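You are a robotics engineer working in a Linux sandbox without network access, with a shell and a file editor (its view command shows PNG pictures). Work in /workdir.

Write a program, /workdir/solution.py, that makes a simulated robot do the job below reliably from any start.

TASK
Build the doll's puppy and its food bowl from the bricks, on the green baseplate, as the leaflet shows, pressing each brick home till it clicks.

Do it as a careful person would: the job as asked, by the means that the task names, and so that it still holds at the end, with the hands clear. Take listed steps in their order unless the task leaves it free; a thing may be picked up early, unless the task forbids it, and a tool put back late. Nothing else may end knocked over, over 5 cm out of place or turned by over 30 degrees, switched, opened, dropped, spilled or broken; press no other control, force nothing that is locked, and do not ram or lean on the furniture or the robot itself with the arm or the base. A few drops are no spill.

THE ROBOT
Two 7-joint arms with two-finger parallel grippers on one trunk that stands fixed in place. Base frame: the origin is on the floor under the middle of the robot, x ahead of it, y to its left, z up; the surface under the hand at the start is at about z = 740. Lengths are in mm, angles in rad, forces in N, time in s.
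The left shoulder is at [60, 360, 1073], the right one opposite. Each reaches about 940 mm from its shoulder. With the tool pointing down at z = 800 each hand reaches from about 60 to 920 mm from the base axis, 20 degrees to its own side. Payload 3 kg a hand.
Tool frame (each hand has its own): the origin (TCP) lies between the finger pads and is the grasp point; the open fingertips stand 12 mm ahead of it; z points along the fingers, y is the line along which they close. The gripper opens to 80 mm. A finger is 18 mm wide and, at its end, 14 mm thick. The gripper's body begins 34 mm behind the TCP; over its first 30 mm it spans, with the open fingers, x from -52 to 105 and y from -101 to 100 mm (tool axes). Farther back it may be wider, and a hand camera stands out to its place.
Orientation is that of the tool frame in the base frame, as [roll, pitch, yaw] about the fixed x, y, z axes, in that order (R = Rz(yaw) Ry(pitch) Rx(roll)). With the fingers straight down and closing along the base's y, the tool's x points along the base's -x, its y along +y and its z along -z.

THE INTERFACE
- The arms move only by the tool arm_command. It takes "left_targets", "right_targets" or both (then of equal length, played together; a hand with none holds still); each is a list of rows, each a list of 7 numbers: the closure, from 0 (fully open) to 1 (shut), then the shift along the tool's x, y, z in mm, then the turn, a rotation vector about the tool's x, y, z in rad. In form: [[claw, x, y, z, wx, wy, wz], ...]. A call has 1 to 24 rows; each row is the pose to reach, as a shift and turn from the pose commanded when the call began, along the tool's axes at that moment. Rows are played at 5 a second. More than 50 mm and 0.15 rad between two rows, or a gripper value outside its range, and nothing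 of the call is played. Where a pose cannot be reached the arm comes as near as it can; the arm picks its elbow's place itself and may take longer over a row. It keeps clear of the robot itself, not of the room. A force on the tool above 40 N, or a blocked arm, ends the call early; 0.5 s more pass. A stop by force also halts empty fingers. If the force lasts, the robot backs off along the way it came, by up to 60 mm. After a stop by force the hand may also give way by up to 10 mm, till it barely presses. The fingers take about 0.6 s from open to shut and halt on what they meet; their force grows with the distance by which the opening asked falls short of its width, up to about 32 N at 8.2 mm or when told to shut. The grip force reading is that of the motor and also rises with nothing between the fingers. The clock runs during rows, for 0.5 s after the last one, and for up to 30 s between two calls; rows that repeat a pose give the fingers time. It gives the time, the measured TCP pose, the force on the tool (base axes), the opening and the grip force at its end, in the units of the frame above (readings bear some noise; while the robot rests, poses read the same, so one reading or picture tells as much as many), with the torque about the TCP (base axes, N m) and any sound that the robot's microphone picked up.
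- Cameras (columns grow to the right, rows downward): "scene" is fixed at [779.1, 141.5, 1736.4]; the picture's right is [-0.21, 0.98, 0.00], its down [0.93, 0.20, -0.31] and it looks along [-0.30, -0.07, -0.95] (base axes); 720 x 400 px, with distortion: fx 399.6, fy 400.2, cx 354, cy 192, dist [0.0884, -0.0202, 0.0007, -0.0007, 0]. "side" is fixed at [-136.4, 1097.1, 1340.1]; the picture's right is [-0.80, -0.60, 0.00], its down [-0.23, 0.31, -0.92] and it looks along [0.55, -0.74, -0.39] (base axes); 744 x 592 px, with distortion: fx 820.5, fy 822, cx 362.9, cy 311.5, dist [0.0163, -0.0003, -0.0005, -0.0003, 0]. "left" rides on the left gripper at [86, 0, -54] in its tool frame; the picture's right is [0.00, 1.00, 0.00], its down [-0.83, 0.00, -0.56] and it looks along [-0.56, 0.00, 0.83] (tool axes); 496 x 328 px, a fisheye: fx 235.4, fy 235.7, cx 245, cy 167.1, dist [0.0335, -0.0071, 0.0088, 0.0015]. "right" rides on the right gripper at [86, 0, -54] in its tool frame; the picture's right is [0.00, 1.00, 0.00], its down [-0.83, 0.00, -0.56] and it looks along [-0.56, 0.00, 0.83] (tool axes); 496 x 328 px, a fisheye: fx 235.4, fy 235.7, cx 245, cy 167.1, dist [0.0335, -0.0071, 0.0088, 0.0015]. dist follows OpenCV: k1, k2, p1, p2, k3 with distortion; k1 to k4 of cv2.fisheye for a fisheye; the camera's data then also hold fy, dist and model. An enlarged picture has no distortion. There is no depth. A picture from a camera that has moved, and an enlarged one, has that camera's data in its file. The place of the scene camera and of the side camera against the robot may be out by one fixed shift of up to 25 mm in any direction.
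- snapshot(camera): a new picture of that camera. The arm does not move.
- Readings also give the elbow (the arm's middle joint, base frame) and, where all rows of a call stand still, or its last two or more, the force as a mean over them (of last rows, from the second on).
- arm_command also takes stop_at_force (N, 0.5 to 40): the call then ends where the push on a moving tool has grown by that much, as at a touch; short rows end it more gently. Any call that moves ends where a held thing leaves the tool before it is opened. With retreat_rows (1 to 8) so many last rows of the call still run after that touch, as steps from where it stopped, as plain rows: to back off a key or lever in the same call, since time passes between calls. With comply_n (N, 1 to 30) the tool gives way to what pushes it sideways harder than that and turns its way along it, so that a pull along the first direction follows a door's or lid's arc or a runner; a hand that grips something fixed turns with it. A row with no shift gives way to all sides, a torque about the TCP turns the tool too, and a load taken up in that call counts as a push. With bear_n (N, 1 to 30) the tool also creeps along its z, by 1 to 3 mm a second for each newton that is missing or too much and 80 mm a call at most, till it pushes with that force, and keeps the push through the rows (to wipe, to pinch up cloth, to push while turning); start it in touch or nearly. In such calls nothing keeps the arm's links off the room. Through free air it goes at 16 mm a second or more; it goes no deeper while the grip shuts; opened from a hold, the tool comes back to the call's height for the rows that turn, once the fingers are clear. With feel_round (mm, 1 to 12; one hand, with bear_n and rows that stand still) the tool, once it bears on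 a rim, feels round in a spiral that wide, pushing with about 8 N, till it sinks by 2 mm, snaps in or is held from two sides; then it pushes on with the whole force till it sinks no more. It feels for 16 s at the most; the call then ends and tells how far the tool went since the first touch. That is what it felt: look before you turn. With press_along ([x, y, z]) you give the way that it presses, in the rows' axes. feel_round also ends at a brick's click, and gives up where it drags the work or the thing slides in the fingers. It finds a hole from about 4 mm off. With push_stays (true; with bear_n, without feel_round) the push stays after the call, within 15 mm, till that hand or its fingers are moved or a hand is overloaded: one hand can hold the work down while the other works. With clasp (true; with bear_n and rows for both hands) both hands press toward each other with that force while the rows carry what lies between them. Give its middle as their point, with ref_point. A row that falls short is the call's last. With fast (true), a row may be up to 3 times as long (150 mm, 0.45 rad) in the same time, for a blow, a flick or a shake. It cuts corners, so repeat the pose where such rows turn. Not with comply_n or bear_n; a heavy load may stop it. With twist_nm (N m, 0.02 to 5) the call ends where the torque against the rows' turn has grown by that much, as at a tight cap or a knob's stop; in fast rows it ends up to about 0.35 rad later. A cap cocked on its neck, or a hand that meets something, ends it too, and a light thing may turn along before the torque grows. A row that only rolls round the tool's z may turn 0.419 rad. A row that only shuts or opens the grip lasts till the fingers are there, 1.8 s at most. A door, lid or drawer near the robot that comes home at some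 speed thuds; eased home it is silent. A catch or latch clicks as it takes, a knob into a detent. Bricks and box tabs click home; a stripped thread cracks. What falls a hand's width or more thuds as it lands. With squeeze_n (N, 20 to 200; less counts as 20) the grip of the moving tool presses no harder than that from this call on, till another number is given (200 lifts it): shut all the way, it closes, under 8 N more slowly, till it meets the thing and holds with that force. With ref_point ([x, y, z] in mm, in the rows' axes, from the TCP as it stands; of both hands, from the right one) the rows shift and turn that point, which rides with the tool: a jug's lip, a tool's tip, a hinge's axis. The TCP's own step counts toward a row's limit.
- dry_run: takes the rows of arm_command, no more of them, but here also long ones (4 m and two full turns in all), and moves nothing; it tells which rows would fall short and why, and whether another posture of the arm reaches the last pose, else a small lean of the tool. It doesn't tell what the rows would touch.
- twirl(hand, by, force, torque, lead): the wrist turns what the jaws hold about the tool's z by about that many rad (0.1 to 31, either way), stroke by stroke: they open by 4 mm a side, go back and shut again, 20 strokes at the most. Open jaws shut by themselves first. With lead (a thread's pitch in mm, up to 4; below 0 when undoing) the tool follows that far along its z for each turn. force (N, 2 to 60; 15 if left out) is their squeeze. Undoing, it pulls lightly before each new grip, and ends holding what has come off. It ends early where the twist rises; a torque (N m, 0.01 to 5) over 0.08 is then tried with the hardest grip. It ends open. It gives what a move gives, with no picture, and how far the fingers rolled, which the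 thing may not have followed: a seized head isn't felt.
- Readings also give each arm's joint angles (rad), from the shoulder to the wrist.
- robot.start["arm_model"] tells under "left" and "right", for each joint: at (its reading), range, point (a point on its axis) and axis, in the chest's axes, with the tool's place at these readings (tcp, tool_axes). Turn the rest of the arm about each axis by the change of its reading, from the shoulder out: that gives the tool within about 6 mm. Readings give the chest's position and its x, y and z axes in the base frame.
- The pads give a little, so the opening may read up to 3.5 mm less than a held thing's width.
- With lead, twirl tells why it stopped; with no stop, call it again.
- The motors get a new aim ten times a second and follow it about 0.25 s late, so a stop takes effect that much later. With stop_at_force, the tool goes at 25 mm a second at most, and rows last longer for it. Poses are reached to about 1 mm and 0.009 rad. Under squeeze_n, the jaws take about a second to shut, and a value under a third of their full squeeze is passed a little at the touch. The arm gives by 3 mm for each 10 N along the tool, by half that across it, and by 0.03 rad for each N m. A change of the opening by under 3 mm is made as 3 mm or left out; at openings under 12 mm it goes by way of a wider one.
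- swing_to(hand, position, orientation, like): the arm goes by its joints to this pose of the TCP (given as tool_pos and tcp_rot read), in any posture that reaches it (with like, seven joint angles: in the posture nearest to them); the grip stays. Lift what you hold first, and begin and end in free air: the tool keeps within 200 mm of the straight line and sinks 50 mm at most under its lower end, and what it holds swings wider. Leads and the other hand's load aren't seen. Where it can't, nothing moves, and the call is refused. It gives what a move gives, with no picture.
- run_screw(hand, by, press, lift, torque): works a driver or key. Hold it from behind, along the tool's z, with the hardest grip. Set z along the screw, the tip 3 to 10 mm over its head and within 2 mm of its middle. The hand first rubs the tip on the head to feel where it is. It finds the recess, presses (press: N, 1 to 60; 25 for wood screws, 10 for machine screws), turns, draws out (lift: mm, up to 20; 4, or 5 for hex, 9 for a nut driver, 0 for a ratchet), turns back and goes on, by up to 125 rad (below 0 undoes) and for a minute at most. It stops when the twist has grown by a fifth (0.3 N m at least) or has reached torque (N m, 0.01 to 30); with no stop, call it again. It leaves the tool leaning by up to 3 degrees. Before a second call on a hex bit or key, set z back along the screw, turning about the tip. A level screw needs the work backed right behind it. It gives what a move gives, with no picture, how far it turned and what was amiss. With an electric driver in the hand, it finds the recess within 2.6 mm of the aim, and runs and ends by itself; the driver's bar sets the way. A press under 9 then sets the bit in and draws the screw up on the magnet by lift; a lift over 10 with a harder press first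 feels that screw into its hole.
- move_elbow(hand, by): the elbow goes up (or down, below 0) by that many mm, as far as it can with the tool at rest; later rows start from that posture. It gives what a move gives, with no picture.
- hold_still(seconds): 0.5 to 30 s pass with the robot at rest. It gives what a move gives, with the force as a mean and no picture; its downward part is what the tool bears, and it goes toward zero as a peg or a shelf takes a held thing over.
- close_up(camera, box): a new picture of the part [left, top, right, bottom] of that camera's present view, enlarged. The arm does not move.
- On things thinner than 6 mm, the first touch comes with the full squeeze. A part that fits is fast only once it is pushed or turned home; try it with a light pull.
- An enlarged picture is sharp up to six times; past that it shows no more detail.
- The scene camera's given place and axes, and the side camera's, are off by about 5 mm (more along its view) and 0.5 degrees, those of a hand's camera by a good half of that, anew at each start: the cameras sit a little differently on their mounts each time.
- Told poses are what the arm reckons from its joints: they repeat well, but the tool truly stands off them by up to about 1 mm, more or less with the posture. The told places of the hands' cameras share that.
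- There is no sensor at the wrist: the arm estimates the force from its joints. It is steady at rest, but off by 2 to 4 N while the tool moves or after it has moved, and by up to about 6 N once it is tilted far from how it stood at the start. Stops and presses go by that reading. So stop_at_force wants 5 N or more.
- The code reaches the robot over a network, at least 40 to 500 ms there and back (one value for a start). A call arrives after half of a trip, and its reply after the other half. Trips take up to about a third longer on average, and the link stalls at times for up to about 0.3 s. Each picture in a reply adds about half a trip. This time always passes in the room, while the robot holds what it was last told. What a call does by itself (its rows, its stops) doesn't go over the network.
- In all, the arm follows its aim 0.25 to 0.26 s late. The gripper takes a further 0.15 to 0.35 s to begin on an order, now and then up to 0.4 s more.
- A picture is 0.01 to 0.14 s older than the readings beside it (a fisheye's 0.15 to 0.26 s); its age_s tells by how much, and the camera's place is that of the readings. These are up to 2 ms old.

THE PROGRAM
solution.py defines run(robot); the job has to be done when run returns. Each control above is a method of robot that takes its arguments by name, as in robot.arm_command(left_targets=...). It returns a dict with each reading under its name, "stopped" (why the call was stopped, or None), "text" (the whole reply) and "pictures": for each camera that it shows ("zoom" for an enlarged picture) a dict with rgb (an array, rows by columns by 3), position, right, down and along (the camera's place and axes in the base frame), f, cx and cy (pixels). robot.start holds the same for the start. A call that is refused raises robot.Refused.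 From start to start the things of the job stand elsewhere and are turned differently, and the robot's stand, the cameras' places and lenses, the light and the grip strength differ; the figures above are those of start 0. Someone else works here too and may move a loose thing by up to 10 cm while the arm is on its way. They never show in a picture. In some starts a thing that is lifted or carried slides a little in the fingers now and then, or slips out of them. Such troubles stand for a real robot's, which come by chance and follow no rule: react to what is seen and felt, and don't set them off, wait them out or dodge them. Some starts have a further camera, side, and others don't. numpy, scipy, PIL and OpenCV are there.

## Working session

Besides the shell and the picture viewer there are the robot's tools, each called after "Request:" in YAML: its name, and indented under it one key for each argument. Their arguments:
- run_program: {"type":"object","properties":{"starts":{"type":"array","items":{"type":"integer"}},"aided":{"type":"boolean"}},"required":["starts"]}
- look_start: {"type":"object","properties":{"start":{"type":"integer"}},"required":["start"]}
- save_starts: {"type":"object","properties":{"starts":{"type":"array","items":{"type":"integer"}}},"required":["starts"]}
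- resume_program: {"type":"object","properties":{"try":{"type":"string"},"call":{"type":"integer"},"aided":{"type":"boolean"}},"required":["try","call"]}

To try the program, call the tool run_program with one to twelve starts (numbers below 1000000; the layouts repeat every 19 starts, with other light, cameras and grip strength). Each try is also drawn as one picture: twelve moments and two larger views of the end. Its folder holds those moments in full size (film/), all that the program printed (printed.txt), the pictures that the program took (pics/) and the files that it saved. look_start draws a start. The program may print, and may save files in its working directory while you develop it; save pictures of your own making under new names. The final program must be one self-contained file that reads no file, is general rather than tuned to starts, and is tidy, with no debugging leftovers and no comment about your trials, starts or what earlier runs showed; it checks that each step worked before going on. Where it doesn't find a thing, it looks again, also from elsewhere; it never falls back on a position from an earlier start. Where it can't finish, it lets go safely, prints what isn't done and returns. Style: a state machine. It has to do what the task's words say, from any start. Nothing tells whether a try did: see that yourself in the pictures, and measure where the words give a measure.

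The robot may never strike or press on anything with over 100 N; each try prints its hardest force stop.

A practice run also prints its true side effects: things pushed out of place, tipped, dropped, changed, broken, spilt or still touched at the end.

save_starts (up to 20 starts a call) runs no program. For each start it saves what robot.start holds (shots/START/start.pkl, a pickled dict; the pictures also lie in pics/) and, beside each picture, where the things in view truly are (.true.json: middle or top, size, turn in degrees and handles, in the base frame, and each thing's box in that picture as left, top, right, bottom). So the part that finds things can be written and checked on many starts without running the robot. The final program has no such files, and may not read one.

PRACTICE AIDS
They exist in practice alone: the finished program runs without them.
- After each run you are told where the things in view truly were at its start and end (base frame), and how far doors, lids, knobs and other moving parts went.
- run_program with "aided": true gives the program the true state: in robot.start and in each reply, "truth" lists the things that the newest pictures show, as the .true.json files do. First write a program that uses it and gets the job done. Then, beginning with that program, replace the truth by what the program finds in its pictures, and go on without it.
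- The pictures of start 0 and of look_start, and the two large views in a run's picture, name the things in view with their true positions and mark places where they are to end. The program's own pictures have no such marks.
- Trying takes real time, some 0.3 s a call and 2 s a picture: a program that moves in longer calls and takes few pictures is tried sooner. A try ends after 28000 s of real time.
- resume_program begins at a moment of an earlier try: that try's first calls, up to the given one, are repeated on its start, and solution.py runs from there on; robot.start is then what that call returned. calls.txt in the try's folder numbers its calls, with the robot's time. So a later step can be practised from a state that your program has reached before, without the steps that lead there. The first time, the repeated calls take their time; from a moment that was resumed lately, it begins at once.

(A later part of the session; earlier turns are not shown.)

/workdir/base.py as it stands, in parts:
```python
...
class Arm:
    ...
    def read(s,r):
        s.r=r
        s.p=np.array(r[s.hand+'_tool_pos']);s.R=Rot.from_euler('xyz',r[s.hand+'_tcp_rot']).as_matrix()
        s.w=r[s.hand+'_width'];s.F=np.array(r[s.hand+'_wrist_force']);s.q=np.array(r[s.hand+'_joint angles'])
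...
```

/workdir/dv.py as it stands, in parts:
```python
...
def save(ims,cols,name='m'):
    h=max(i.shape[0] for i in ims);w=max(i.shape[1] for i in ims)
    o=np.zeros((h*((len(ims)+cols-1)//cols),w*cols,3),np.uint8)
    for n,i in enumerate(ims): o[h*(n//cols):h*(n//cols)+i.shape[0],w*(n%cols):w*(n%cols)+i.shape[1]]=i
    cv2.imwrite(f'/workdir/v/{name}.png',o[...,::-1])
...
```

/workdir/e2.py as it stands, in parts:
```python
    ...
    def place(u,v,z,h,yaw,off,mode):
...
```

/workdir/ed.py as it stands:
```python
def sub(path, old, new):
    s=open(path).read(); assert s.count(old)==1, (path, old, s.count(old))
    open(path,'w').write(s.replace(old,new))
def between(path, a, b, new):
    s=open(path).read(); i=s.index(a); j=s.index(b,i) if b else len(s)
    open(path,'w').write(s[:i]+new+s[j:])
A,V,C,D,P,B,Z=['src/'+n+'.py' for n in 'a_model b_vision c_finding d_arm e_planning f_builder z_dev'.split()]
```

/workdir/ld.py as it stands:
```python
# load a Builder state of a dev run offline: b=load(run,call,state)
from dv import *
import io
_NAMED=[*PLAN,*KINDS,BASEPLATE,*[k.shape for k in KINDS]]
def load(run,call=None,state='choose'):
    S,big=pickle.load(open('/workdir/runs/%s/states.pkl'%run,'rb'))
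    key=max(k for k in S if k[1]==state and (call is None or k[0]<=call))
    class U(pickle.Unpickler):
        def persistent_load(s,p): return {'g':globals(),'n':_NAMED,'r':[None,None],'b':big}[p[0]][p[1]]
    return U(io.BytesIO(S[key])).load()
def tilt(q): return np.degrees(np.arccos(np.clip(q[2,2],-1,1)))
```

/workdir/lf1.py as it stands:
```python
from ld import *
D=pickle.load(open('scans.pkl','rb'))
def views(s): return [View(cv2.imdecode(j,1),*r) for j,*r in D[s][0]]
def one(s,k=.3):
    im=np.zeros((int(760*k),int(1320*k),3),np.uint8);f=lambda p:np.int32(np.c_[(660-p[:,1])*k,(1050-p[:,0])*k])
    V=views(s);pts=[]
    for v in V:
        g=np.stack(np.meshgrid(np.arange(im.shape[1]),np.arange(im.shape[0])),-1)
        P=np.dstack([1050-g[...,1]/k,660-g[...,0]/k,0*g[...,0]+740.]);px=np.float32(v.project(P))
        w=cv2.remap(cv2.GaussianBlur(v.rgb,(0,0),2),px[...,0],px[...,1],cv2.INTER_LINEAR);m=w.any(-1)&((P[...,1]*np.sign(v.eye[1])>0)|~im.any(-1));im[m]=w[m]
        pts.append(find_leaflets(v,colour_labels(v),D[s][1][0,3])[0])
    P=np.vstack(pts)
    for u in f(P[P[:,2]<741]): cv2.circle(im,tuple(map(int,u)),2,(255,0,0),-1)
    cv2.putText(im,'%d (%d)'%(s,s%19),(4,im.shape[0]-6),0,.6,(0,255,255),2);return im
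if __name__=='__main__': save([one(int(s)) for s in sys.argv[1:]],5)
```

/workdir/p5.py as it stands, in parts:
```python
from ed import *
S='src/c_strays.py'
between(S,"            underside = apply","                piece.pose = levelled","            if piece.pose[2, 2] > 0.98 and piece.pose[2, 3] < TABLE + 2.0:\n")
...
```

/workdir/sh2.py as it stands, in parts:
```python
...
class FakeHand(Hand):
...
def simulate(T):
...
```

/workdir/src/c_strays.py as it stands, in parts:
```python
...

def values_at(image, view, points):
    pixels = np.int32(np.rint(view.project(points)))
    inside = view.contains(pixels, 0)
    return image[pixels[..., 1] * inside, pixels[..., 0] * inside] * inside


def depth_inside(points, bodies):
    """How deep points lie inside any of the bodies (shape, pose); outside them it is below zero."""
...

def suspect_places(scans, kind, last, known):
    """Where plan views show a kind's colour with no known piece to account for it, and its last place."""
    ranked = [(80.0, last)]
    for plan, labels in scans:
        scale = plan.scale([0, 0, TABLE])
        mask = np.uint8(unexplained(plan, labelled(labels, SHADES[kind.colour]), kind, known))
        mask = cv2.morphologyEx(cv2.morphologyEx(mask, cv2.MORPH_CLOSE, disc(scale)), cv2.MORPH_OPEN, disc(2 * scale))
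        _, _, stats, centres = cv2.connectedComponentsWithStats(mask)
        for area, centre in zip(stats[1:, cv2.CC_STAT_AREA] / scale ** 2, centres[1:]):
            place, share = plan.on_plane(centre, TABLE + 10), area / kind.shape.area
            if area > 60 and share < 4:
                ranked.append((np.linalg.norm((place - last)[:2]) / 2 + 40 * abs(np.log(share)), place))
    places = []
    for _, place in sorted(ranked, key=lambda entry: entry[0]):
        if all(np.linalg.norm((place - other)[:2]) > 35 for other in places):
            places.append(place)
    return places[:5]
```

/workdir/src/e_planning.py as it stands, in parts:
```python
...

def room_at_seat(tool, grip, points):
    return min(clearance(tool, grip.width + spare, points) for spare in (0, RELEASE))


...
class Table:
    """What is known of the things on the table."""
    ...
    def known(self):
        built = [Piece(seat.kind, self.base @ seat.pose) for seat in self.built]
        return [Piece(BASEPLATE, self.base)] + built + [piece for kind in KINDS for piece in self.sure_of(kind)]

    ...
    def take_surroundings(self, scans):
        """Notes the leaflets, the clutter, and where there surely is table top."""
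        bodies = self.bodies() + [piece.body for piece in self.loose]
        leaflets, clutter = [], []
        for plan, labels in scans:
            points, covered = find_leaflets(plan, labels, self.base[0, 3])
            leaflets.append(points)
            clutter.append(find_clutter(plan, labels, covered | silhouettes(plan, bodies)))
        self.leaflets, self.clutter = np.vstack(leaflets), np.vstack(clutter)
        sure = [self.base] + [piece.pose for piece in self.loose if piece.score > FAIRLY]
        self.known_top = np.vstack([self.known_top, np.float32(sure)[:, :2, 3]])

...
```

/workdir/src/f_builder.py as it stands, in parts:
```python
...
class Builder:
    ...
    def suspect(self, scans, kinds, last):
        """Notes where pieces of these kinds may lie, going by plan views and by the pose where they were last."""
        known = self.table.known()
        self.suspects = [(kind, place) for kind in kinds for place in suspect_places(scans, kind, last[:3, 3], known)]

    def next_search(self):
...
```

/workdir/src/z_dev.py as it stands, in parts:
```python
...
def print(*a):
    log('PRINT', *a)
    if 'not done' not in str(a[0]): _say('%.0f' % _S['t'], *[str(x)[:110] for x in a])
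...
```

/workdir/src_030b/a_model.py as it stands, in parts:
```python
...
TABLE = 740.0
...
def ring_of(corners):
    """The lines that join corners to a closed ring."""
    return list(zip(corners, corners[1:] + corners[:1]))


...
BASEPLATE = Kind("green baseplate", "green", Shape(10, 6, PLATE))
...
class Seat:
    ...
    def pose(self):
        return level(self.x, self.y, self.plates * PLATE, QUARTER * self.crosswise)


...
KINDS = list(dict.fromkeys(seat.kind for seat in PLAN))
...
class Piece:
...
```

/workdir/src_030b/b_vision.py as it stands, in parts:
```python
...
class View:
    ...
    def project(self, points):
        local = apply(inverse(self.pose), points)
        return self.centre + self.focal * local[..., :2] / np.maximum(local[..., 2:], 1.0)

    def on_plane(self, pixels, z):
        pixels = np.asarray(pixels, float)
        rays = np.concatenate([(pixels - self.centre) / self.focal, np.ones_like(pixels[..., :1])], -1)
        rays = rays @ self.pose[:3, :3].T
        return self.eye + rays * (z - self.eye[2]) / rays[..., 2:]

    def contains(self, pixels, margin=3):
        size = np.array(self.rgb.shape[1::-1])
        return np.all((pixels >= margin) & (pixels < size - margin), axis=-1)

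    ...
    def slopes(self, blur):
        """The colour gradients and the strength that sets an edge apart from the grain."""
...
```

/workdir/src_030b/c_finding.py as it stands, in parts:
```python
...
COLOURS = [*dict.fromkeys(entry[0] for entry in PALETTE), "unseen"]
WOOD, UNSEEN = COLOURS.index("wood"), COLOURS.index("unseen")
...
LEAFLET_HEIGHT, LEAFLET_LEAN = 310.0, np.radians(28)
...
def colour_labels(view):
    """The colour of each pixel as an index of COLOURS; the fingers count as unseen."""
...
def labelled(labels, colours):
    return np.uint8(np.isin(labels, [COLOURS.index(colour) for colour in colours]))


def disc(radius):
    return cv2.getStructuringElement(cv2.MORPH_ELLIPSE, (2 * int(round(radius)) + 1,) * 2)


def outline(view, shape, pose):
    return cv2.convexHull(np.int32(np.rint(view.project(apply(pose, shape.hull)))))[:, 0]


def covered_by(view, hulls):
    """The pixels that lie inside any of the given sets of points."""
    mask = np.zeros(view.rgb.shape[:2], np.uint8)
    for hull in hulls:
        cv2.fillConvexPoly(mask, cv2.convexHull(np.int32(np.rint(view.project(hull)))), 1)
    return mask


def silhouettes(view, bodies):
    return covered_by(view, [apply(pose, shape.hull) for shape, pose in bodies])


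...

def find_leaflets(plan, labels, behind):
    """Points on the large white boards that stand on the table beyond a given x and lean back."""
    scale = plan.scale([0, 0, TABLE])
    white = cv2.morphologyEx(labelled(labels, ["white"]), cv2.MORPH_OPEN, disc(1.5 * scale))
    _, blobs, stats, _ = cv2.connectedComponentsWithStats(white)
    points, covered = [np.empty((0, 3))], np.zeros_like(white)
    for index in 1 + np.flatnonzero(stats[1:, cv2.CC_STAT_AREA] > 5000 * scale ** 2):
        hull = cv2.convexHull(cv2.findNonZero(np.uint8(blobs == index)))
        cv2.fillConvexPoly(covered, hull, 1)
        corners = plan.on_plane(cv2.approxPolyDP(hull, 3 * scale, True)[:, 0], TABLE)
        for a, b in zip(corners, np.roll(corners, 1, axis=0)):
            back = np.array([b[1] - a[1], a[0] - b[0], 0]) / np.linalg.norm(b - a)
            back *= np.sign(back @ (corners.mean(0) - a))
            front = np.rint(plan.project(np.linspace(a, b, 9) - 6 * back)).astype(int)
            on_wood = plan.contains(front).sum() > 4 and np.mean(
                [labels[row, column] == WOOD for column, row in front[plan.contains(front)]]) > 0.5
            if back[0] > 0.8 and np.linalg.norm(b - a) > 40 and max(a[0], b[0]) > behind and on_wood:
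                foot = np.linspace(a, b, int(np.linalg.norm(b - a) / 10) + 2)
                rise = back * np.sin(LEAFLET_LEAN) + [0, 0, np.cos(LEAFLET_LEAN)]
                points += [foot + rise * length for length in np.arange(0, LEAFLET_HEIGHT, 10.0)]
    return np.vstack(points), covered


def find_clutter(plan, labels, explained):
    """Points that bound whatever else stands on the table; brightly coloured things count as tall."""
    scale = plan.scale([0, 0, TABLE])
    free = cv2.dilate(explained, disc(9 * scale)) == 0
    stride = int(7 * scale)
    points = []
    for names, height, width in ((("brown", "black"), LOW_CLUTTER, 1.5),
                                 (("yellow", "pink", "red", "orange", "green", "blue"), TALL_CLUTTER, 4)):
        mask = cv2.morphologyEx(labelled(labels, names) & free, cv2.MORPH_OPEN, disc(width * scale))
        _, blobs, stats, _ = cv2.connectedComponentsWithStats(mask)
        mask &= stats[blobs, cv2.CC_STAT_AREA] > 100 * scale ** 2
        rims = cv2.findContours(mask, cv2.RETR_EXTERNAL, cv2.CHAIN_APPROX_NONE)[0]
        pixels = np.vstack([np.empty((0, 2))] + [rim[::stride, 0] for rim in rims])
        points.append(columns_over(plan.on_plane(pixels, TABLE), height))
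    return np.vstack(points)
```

View /workdir/v/m.png

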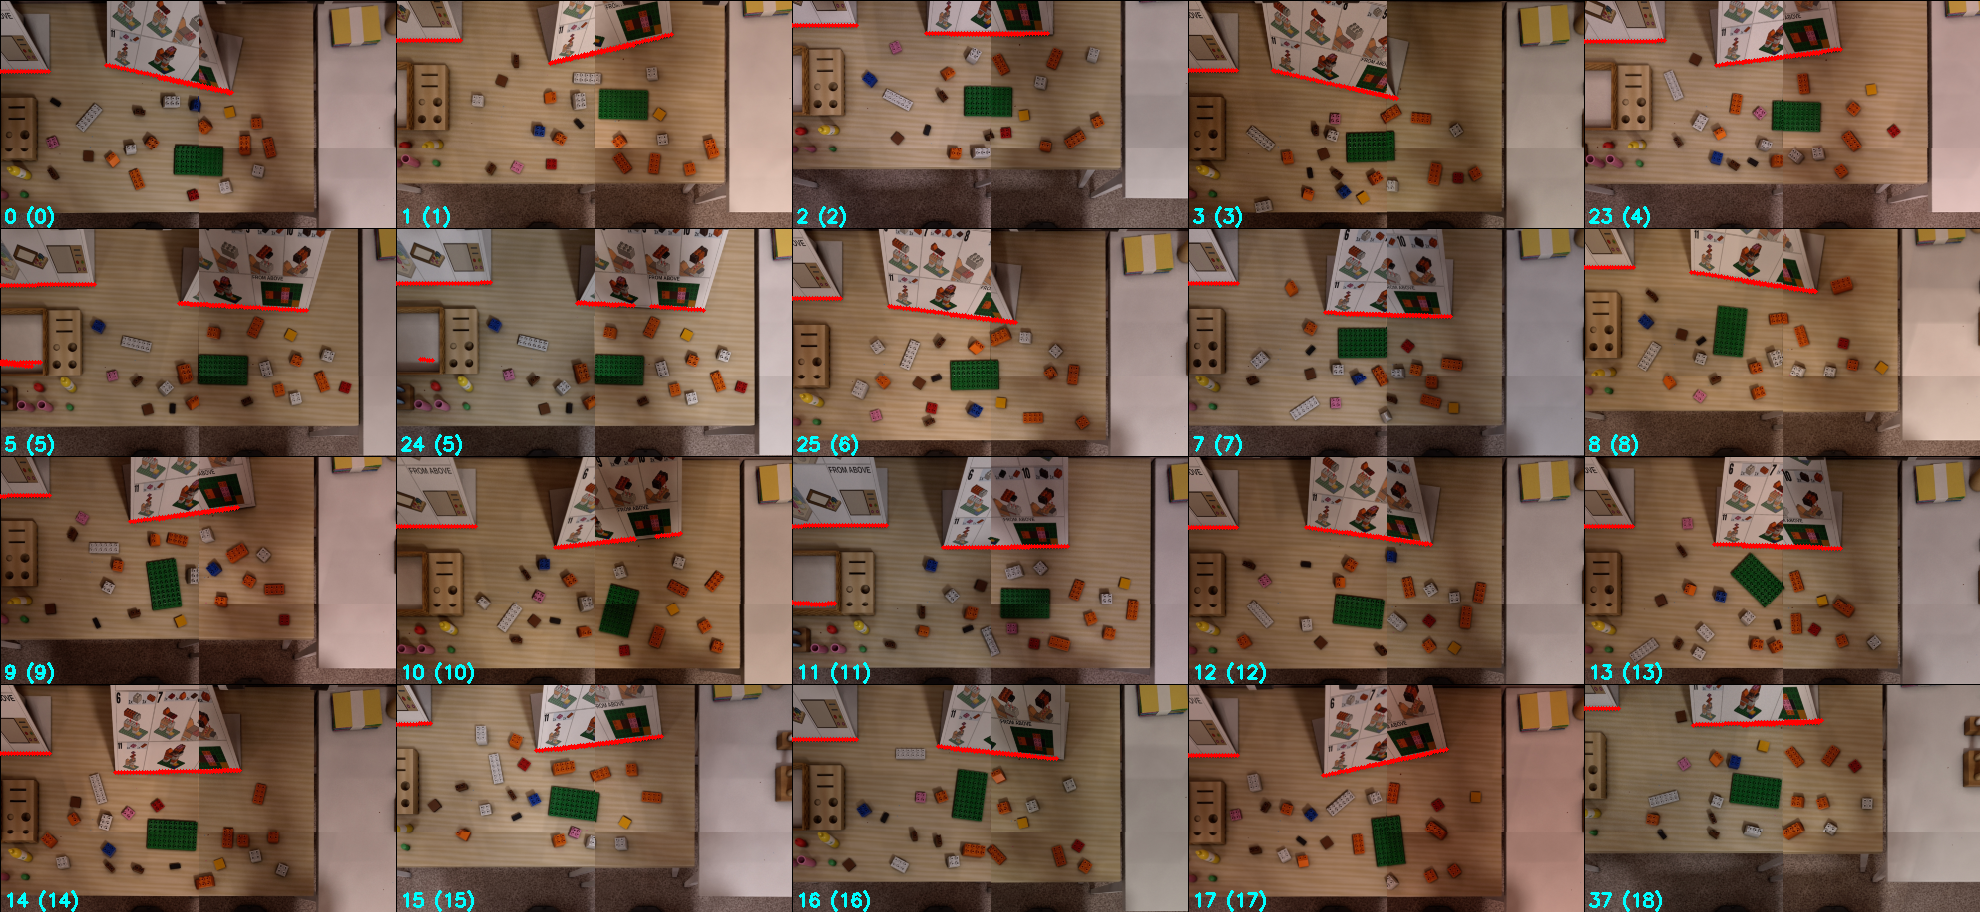

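```bash
cd /workdir && python3 - <<'E'
from ed import *
between(C,'def find_leaflets(','def find_clutter(','''def smoothed_rim(blob, radius):
    """A blob's outline as a ball of the given radius traces it from outside."""
    pad = int(radius) + 2
    grown = cv2.distanceTransform(np.pad(np.uint8(~blob), pad, constant_values=1), cv2.DIST_L2, 0) <= radius
    closed = np.uint8(cv2.distanceTransform(np.uint8(grown), cv2.DIST_L2, 0) >= radius)
    return max(cv2.findContours(closed, cv2.RETR_EXTERNAL, cv2.CHAIN_APPROX_NONE)[0], key=len) - pad


def find_leaflets(plan, labels, behind):
    """Points on the large white boards that stand on the table beyond a given x and lean back, and their pixels."""
    scale = plan.scale([0, 0, TABLE])
    white = cv2.morphologyEx(labelled(labels, ["white"]), cv2.MORPH_OPEN, disc(1.5 * scale))
    _, blobs, stats, _ = cv2.connectedComponentsWithStats(white)
    points, covered = [np.empty((0, 3))], np.zeros_like(white)
    for index in 1 + np.flatnonzero(stats[1:, cv2.CC_STAT_AREA] > 5000 * scale ** 2):
        rim = smoothed_rim(blobs == index, 150 * scale)
        cv2.fillPoly(covered, [rim], 1)
        corners = plan.on_plane(cv2.approxPolyDP(rim, 4 * scale, True)[:, 0], TABLE)
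        for a, b in ring_of(list(corners)):
            length = np.linalg.norm(b - a)
            back = np.sign(b[1] - a[1]) * np.array([b[1] - a[1], a[0] - b[0], 0]) / length
            foot = np.linspace(a, b, int(length / 10) + 2)
            front, rear = (values_at(labels == WOOD, plan, foot + side * back).mean() for side in (-7, 7))
            if back[0] > 0.8 and length > 40 and max(a[0], b[0]) > behind and front > 0.5 > rear:
                rise = back * np.sin(LEAFLET_LEAN) + [0, 0, np.cos(LEAFLET_LEAN)]
                points += [foot + rise * up for up in np.arange(0, LEAFLET_HEIGHT, 10.0)]
    return np.vstack(points), covered


''')
S='src/c_strays.py'
va='''def values_at(image, view, points):
    pixels = np.int32(np.rint(view.project(points)))
    inside = view.contains(pixels, 0)
    return image[pixels[..., 1] * inside, pixels[..., 0] * inside] * inside


'''
sub(S,va,'')
sub(C,'def outline(view, shape, pose):',va+'def outline(view, shape, pose):')
# faint sightings are looked at early
sub(S,'''def suspect_places(scans, kind, last, known):
    """Where plan views show a kind's colour with no known piece to account for it, and its last place."""
    ranked = [(80.0, last)]
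''','''def suspect_places(scans, kind, last, glimpses, known):
    """Where a kind was last or was seen faintly, and where plan views show its colour with no known piece there."""
    ranked = [(80.0, last)] + [(50.0, place) for place in glimpses]
''')
sub(B,'''        known = self.table.known()
        self.suspects = [(kind, place) for kind in kinds for place in suspect_places(scans, kind, last[:3, 3], known)]
''','''        known, self.suspects = self.table.known(), []
        for kind in kinds:
            glimpses = [piece.pose[:3, 3] for piece in self.table.loose if piece.kind is kind and piece not in known]
            self.suspects += [(kind, place) for place in suspect_places(scans, kind, last[:3, 3], glimpses, known)]
''')
E
cat > lf2.py <<'E'
# old vs new leaflet finder; also with a white bridge behind everything
from lf1 import *
old={};exec(''.join(open(f).read() for f in sorted(glob.glob('/workdir/src_030/[a-c]_*.py'))),old)
for s in sorted(D):
    V=views(s);Ls=[colour_labels(v) for v in V];bx=D[s][1][0,3]
    foot=lambda P:P[P[:,2]<741][:,:2]
    t=time.time();N=[find_leaflets(v,l,bx) for v,l in zip(V,Ls)];t=time.time()-t
    n=foot(np.vstack([x[0] for x in N]));O=[old['find_leaflets'](v,l,bx) for v,l in zip(V,Ls)];o=foot(np.vstack([x[0] for x in O]))
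    Bs=[l.copy() for l in Ls]
    for l in Bs[1::2]: l[-60:]=COLOURS.index('white')
    b=foot(np.vstack([find_leaflets(v,l,bx)[0] for v,l in zip(V,Bs)]));ob=foot(np.vstack([old['find_leaflets'](v,l,bx)[0] for v,l in zip(V,Bs)]))
    c=lambda P:P[np.abs(P[:,1])<420]
    d=lambda P,Q:cKDTree(Q).query(c(P))[0].max()
    bodies=[(KINDS[k].shape,p) for k,p,_ in D[s][2]]+[(BASEPLATE.shape,D[s][1])]
    cl=[sum(len(find_clutter(v,l,x[1]|silhouettes(v,bodies))) for v,l,x in zip(V,Ls,X)) for X in (O,N)]
    print(s,'n %d/%d'%(len(o),len(n)),'missed %.0f extra %.0f'%(d(o,n),d(n,o)),'| bridged new %.0f %.0f old %.0f %.0f'%(d(o,b),d(b,o),d(o,ob),d(ob,o)),'clutter',cl,'%.1fs'%t,flush=True)
E
python3 lf2.py
```

```text
0 n 88/88 missed 1 extra 1 | bridged new 6 5 old 53 340 clutter [4768, 4940] 0.5s
1 n 94/112 missed 4 extra 4 | bridged new 2 191 old 133 153 clutter [3064, 3064] 0.4s
2 n 92/101 missed 0 extra 0 | bridged new 5 6 old 60 421 clutter [5800, 6348] 0.5s
3 n 80/80 missed 0 extra 0 | bridged new 3 374 old 38 51 clutter [5020, 5124] 0.5s
4 n 109/109 missed 1 extra 1 | bridged new 2 218 old 65 366 clutter [3012, 3124] 0.6s
5 n 125/125 missed 2 extra 2 | bridged new 14 230 old 132 174 clutter [4552, 4892] 0.7s
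6 n 84/84 missed 0 extra 0 | bridged new 5 347 old 10 363 clutter [3660, 3816] 0.6s
7 n 89/103 missed 0 extra 0 | bridged new 16 4 old 86 267 clutter [2884, 2896] 0.5s
8 n 87/113 missed 0 extra 191 | bridged new 10 2 old 21 399 clutter [2512, 2512] 0.7s
9 n 82/97 missed 0 extra 184 | bridged new 2 3 old 6 418 clutter [6804, 6888] 0.6s
10 n 93/93 missed 0 extra 0 | bridged new 5 31 old 160 240 clutter [6084, 6512] 0.5s
11 n 120/120 missed 1 extra 1 | bridged new 14 5 old 106 216 clutter [4456, 4816] 0.8s
12 n 89/89 missed 1 extra 1 | bridged new 4 4 old 27 317 clutter [4168, 4216] 0.6s
13 n 89/89 missed 1 extra 1 | bridged new 2 2 old 64 274 clutter [3636, 3700] 0.5s
14 n 88/88 missed 1 extra 1 | bridged new 1 1 old 10 329 clutter [4344, 4432] 0.4s
15 n 84/122 missed 1 extra 257 | bridged new 44 236 old 95 338 clutter [1772, 1836] 0.4s
16 n 92/94 missed 5 extra 24 | bridged new 3 3 old 92 294 clutter [3500, 3500] 0.6s
17 n 89/89 missed 0 extra 0 | bridged new 2 20 old 74 336 clutter [3764, 3880] 0.6s
18 n 82/83 missed 5 extra 5 | bridged new 2 2 old 5 119 clutter [1428, 1516] 0.8s
19 n 87/87 missed 6 extra 5 | bridged new 3 325 old 55 337 clutter [5216, 5280] 0.5s
20 n 73/91 missed 3 extra 3 | bridged new 2 191 old 3 150 clutter [9424, 9460] 0.7s
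21 n 93/111 missed 5 extra 5 | bridged new 3 3 old 78 420 clutter [2888, 2888] 0.7s
22 n 80/80 missed 0 extra 0 | bridged new 2 373 old 38 50 clutter [3312, 3412] 0.5s
23 n 99/99 missed 1 extra 1 | bridged new 4 219 old 65 365 clutter [2836, 2840] 0.8s
24 n 92/94 missed 3 extra 11 | bridged new 7 227 old 133 174 clutter [6620, 7088] 1.0s
25 n 84/84 missed 0 extra 0 | bridged new 5 345 old 10 361 clutter [2972, 3196] 0.5s
26 n 89/113 missed 0 extra 353 | bridged new 29 233 old 85 269 clutter [3076, 3132] 0.7s
27 n 87/112 missed 4 extra 366 | bridged new 5 7 old 20 398 clutter [2364, 2364] 0.5s
28 n 88/96 missed 1 extra 1 | bridged new 4 4 old 57 388 clutter [6724, 6752] 0.6s
29 n 96/96 missed 1 extra 1 | bridged new 5 17 old 159 244 clutter [5760, 6116] 0.7s
37 n 84/80 missed 34 extra 5 | bridged new 6 3 old 7 119 clutter [1844, 1896] 0.7s
```

```bash
cd /workdir && python3 lf1.py 8 9 15 26 27 37 16 24 1 20
```

```text
(no output)
```

View /workdir/v/m.png

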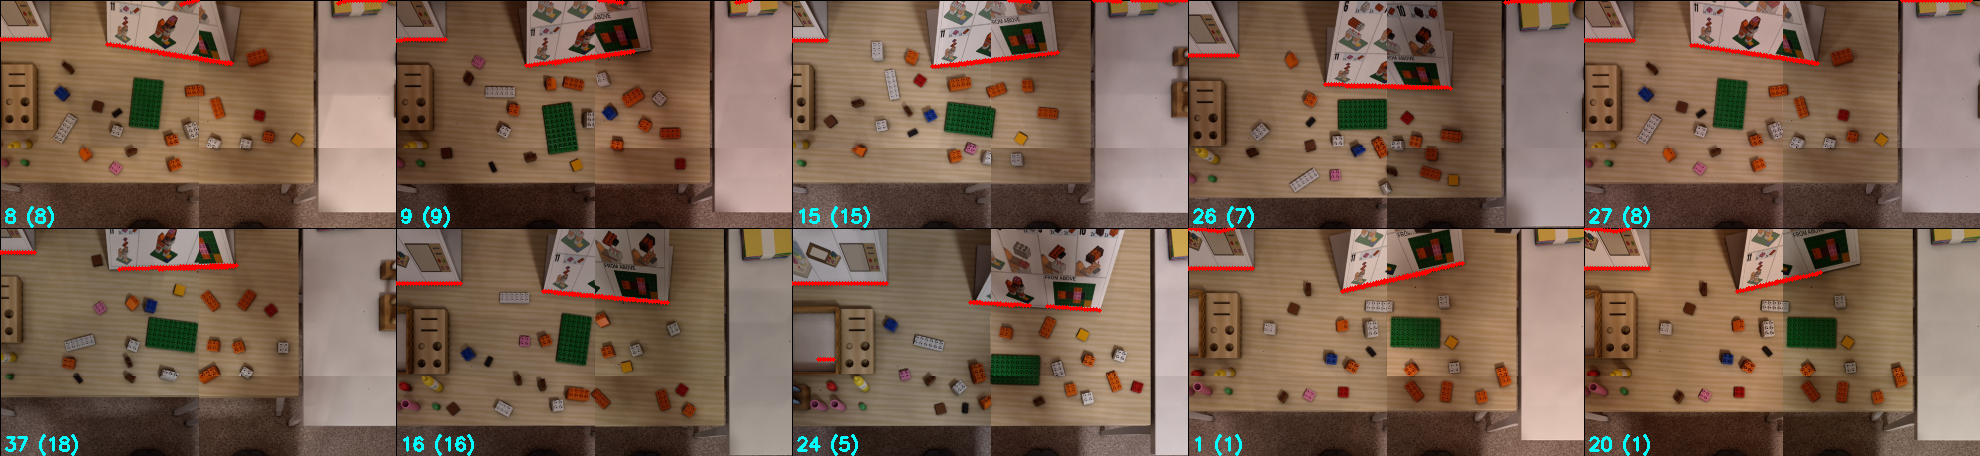

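```bash
cd /workdir && python3 - <<'E'
from lf1 import *
ims=[]
for s,i in ((20,3),(9,3),(37,1),(24,3)):
    v=views(s)[i];l=colour_labels(v);f=lambda im:cv2.resize(im[::-1,::-1][:560],None,fx=.5,fy=.5,interpolation=cv2.INTER_AREA)
    ims+=[f(v.rgb),f(LC[l])]
save(ims,2)
E
```

```text
(no output)
```

View /workdir/v/m.png

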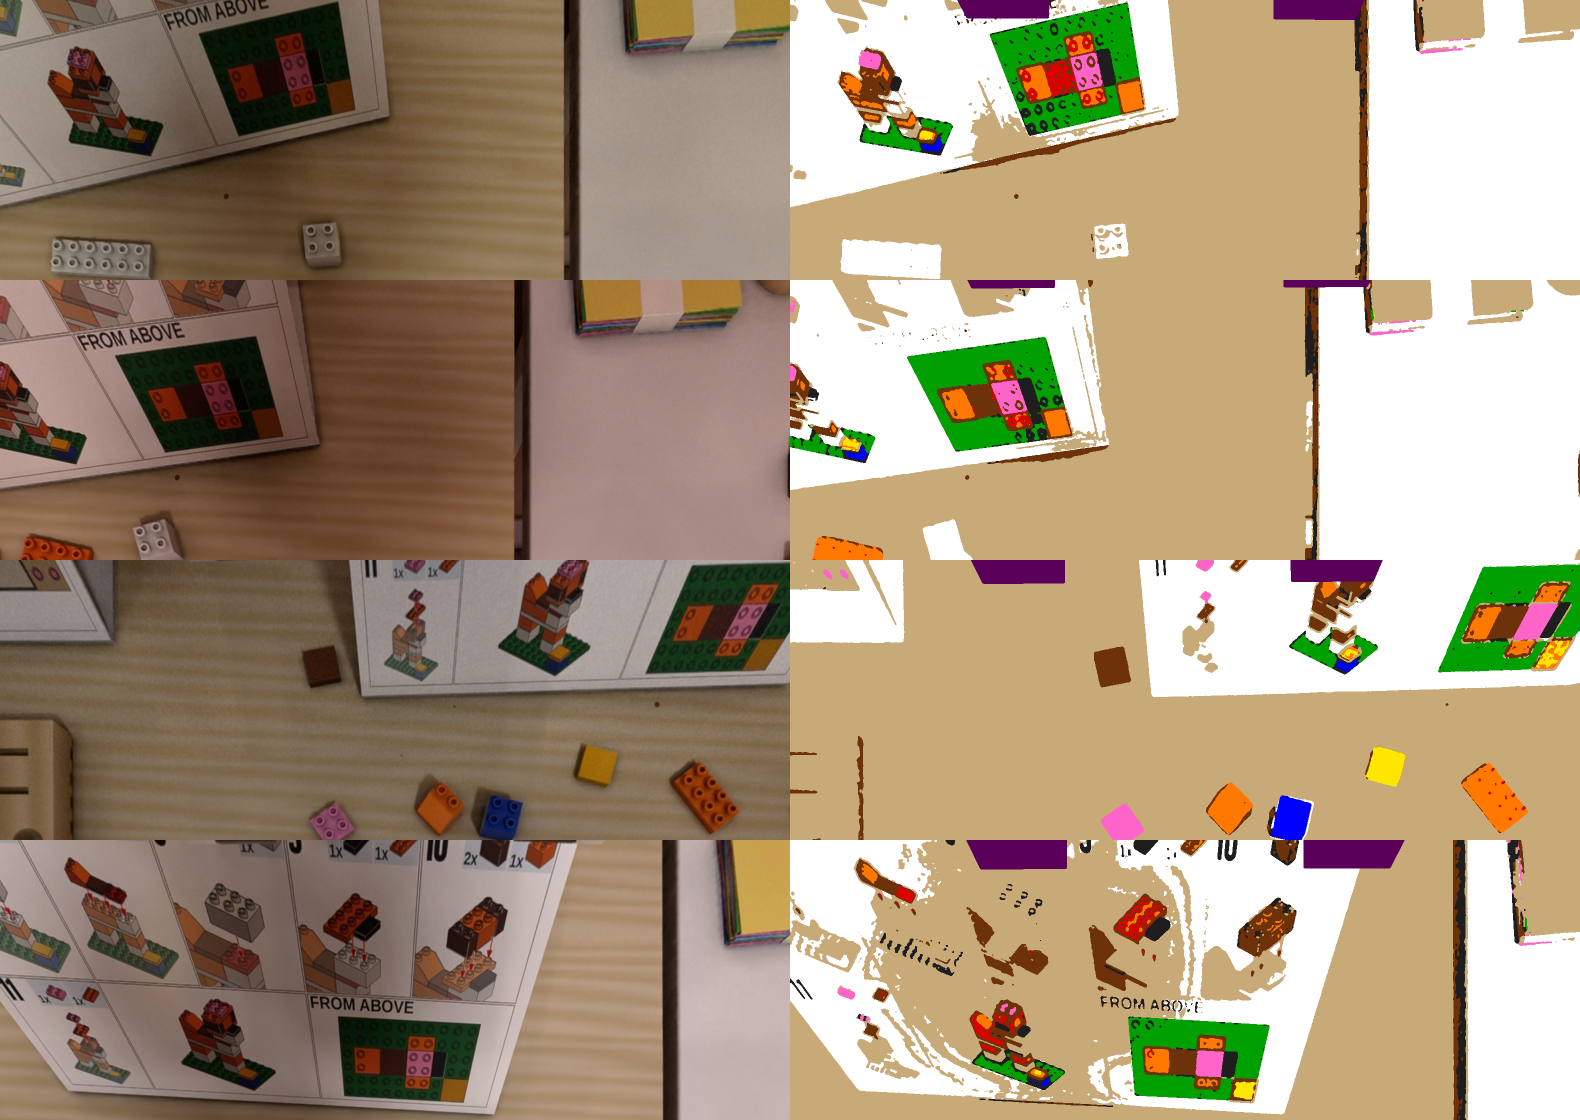

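```bash
cd /workdir && python3 - <<'E'
from ed import *
between(C,'def smoothed_rim(','def find_clutter(','''def find_leaflets(plan, labels, behind):
    """Points on the printed boards that lean back beyond a given x; each has a straight foot with wood before it."""
    scale = plan.scale([0, 0, TABLE])
    _, down, grain = plan.slopes(1.5)
    contrast = np.linalg.norm(down, axis=-1)
    ridges = (contrast > 3 * grain) & (contrast == ndimage.maximum_filter1d(contrast, int(4 * scale), axis=0))
    lines = cv2.HoughLinesP(cv2.dilate(np.uint8(ridges), disc(1)), 1, np.pi / 720, int(60 * scale),
                            minLineLength=70 * scale, maxLineGap=12 * scale)
    paper, boards = labelled(labels, ["white", "green"]), []
    for a, b in plan.on_plane(np.reshape([] if lines is None else lines, (-1, 2, 2)), TABLE):
        length = np.linalg.norm(b - a)
        back = np.sign(b[1] - a[1]) * np.array([b[1] - a[1], a[0] - b[0], 0]) / length
        foot = np.linspace(a, b, int(length / 10) + 2)
        wood, near, far = (values_at(mask, plan, foot + np.linspace(*span, 6)[:, None, None] * back).mean()
                           for mask, span in ((labels == WOOD, (-18, -6)), (paper, (3, 20)), (paper, (40, 60))))
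        if back[0] > 0.8 and max(a[0], b[0]) > behind and wood > 0.75 and min(near, far) > 0.4:
            rise = back * np.sin(LEAFLET_LEAN) + [0, 0, np.cos(LEAFLET_LEAN)]
            boards.append(np.vstack([foot + rise * up for up in np.arange(0, LEAFLET_HEIGHT, 10.0)]))
    return boards


''')
sub(P,'''        leaflets, clutter = [], []
        for plan, labels in scans:
            points, covered = find_leaflets(plan, labels, self.base[0, 3])
            leaflets.append(points)
            clutter.append(find_clutter(plan, labels, covered | silhouettes(plan, bodies)))
        self.leaflets, self.clutter = np.vstack(leaflets), np.vstack(clutter)
''','''        boards, clutter = [], []
        for plan, labels in scans:
            taken = silhouettes(plan, bodies)
            found = find_leaflets(plan, np.where(taken, WOOD, labels), self.base[0, 3])
            clutter.append(find_clutter(plan, labels, taken | covered_by(plan, found)))
            boards += found
        self.leaflets, self.clutter = thinned(boards), thinned(clutter)
''')
sub(P,'''def room_at_seat(''','''def thinned(clouds):
    """Clouds of points as one, without the points that all but repeat another."""
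    points = np.vstack([np.empty((0, 3)), *clouds])
    return points[np.unique(points // 5, axis=0, return_index=True)[1]]


def room_at_seat(''')
s=open('lf1.py').read()
s=s.replace("        pts.append(find_leaflets(v,colour_labels(v),D[s][1][0,3])[0])\n    P=np.vstack(pts)\n","    T=Table([]);T.base=D[s][1];T.loose=[Piece(KINDS[i],p,c) for i,p,c in D[s][2]];T.take_surroundings([(v,colour_labels(v)) for v in V]);P=T.leaflets\n    for u in f(T.clutter[T.clutter[:,2]<741]): cv2.circle(im,tuple(map(int,u)),1,(0,0,255),-1)\n").replace("'%d (%d)'%(s,s%19)","'%d (%d) %d'%(s,s%19,len(P))")
open('lf1.py','w').write(s)
E
time python3 lf1.py $(seq 0 29)
```

```text
real	1m4.731s
user	0m54.750s
sys	0m4.874s
```

View /workdir/v/m.png

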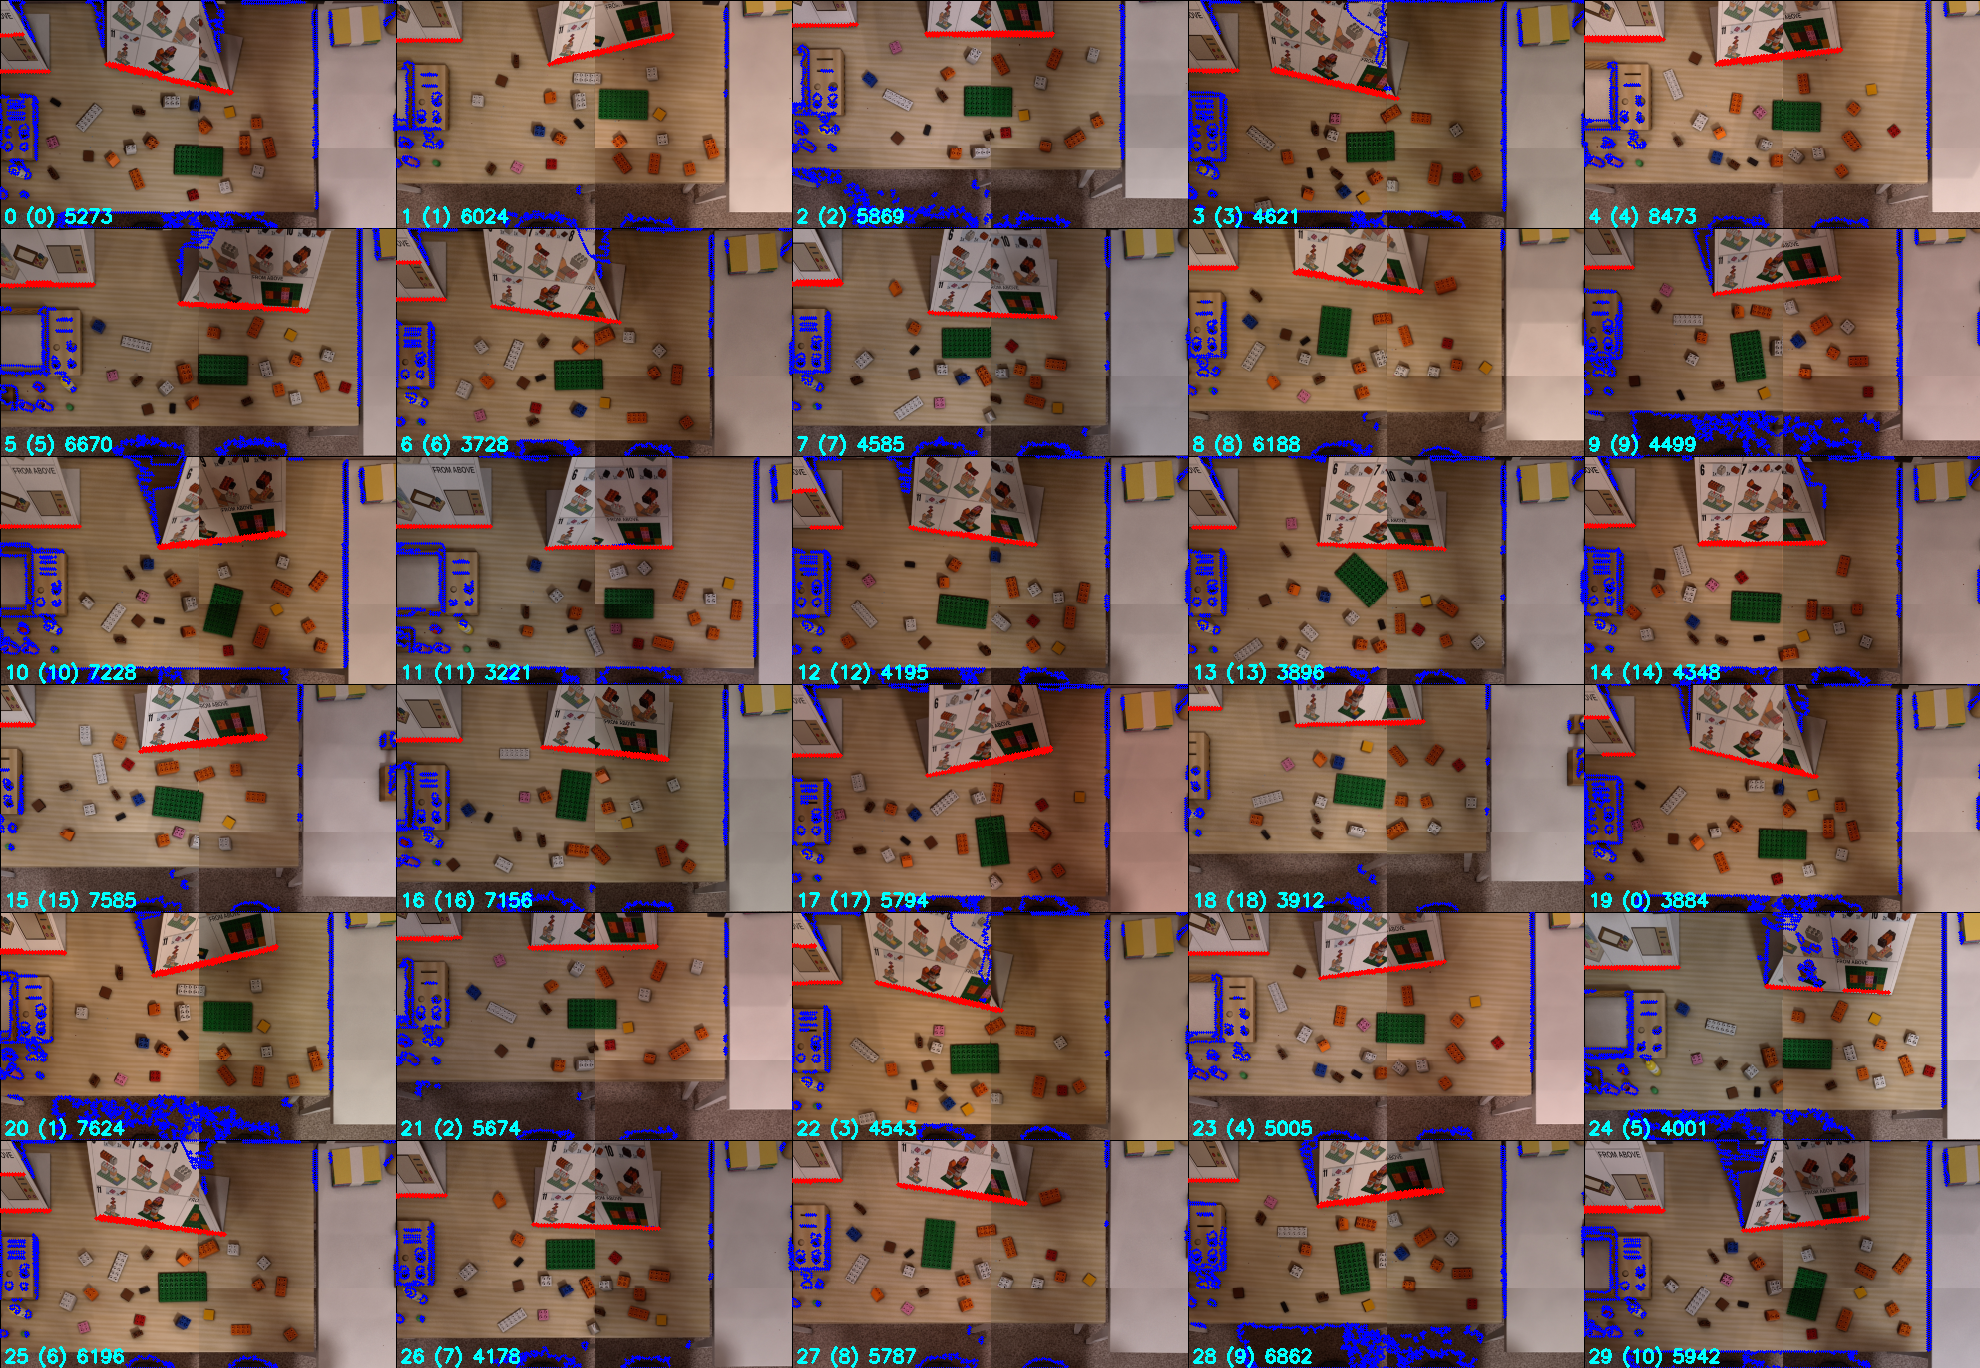

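```bash
cd /workdir && sed -i 's/wood > 0.75 and min(near, far) > 0.4:/wood > 0.75 and near > 0.3 and far > 0.2:/' src/c_finding.py && cat > lf3.py <<'E'
from sh2 import *
from lf1 import views,D
old={};exec(''.join(open(f).read() for f in sorted(glob.glob('/workdir/src_030/[a-c]_*.py'))),old)
for s in sorted(D)[int(sys.argv[1])::2]:
    sc=[(v,colour_labels(v)) for v in views(s)]
    T=Table([FakeHand('left'),FakeHand('right')]);T.base=D[s][1];T.loose=[Piece(KINDS[i],p,c) for i,p,c in D[s][2]];T.take_surroundings(sc)
    foot=lambda P:P[P[:,2]<741][:,:2]
    o=foot(np.vstack([old['find_leaflets'](v,l,T.base[0,3])[0] for v,l in sc]));n=foot(T.leaflets);c=lambda P:P[(np.abs(P[:,1])<380)&(P[:,0]<1000)]
    m=c(n);ys=np.sort(m[m[:,1]<330][:,1])
    print(s,'missed %.0f extra %.0f'%(cKDTree(n).query(c(o))[0].max(),cKDTree(o).query(m)[0].max()),'y %.0f..%.0f gap %.0f'%(ys[0],ys[-1],np.diff(ys).max()),*simulate(T)[:2],flush=True)
E
export OMP_NUM_THREADS=1 OPENBLAS_NUM_THREADS=1; (python3 lf3.py 0 > sa.txt 2>&1 & python3 lf3.py 1 > sb.txt 2>&1; wait); sort -n sa.txt sb.txt
```

```text
Still running in the background as job /tmp/bash_jobs.1000/f82dd2849c3f (pid 9545).
```

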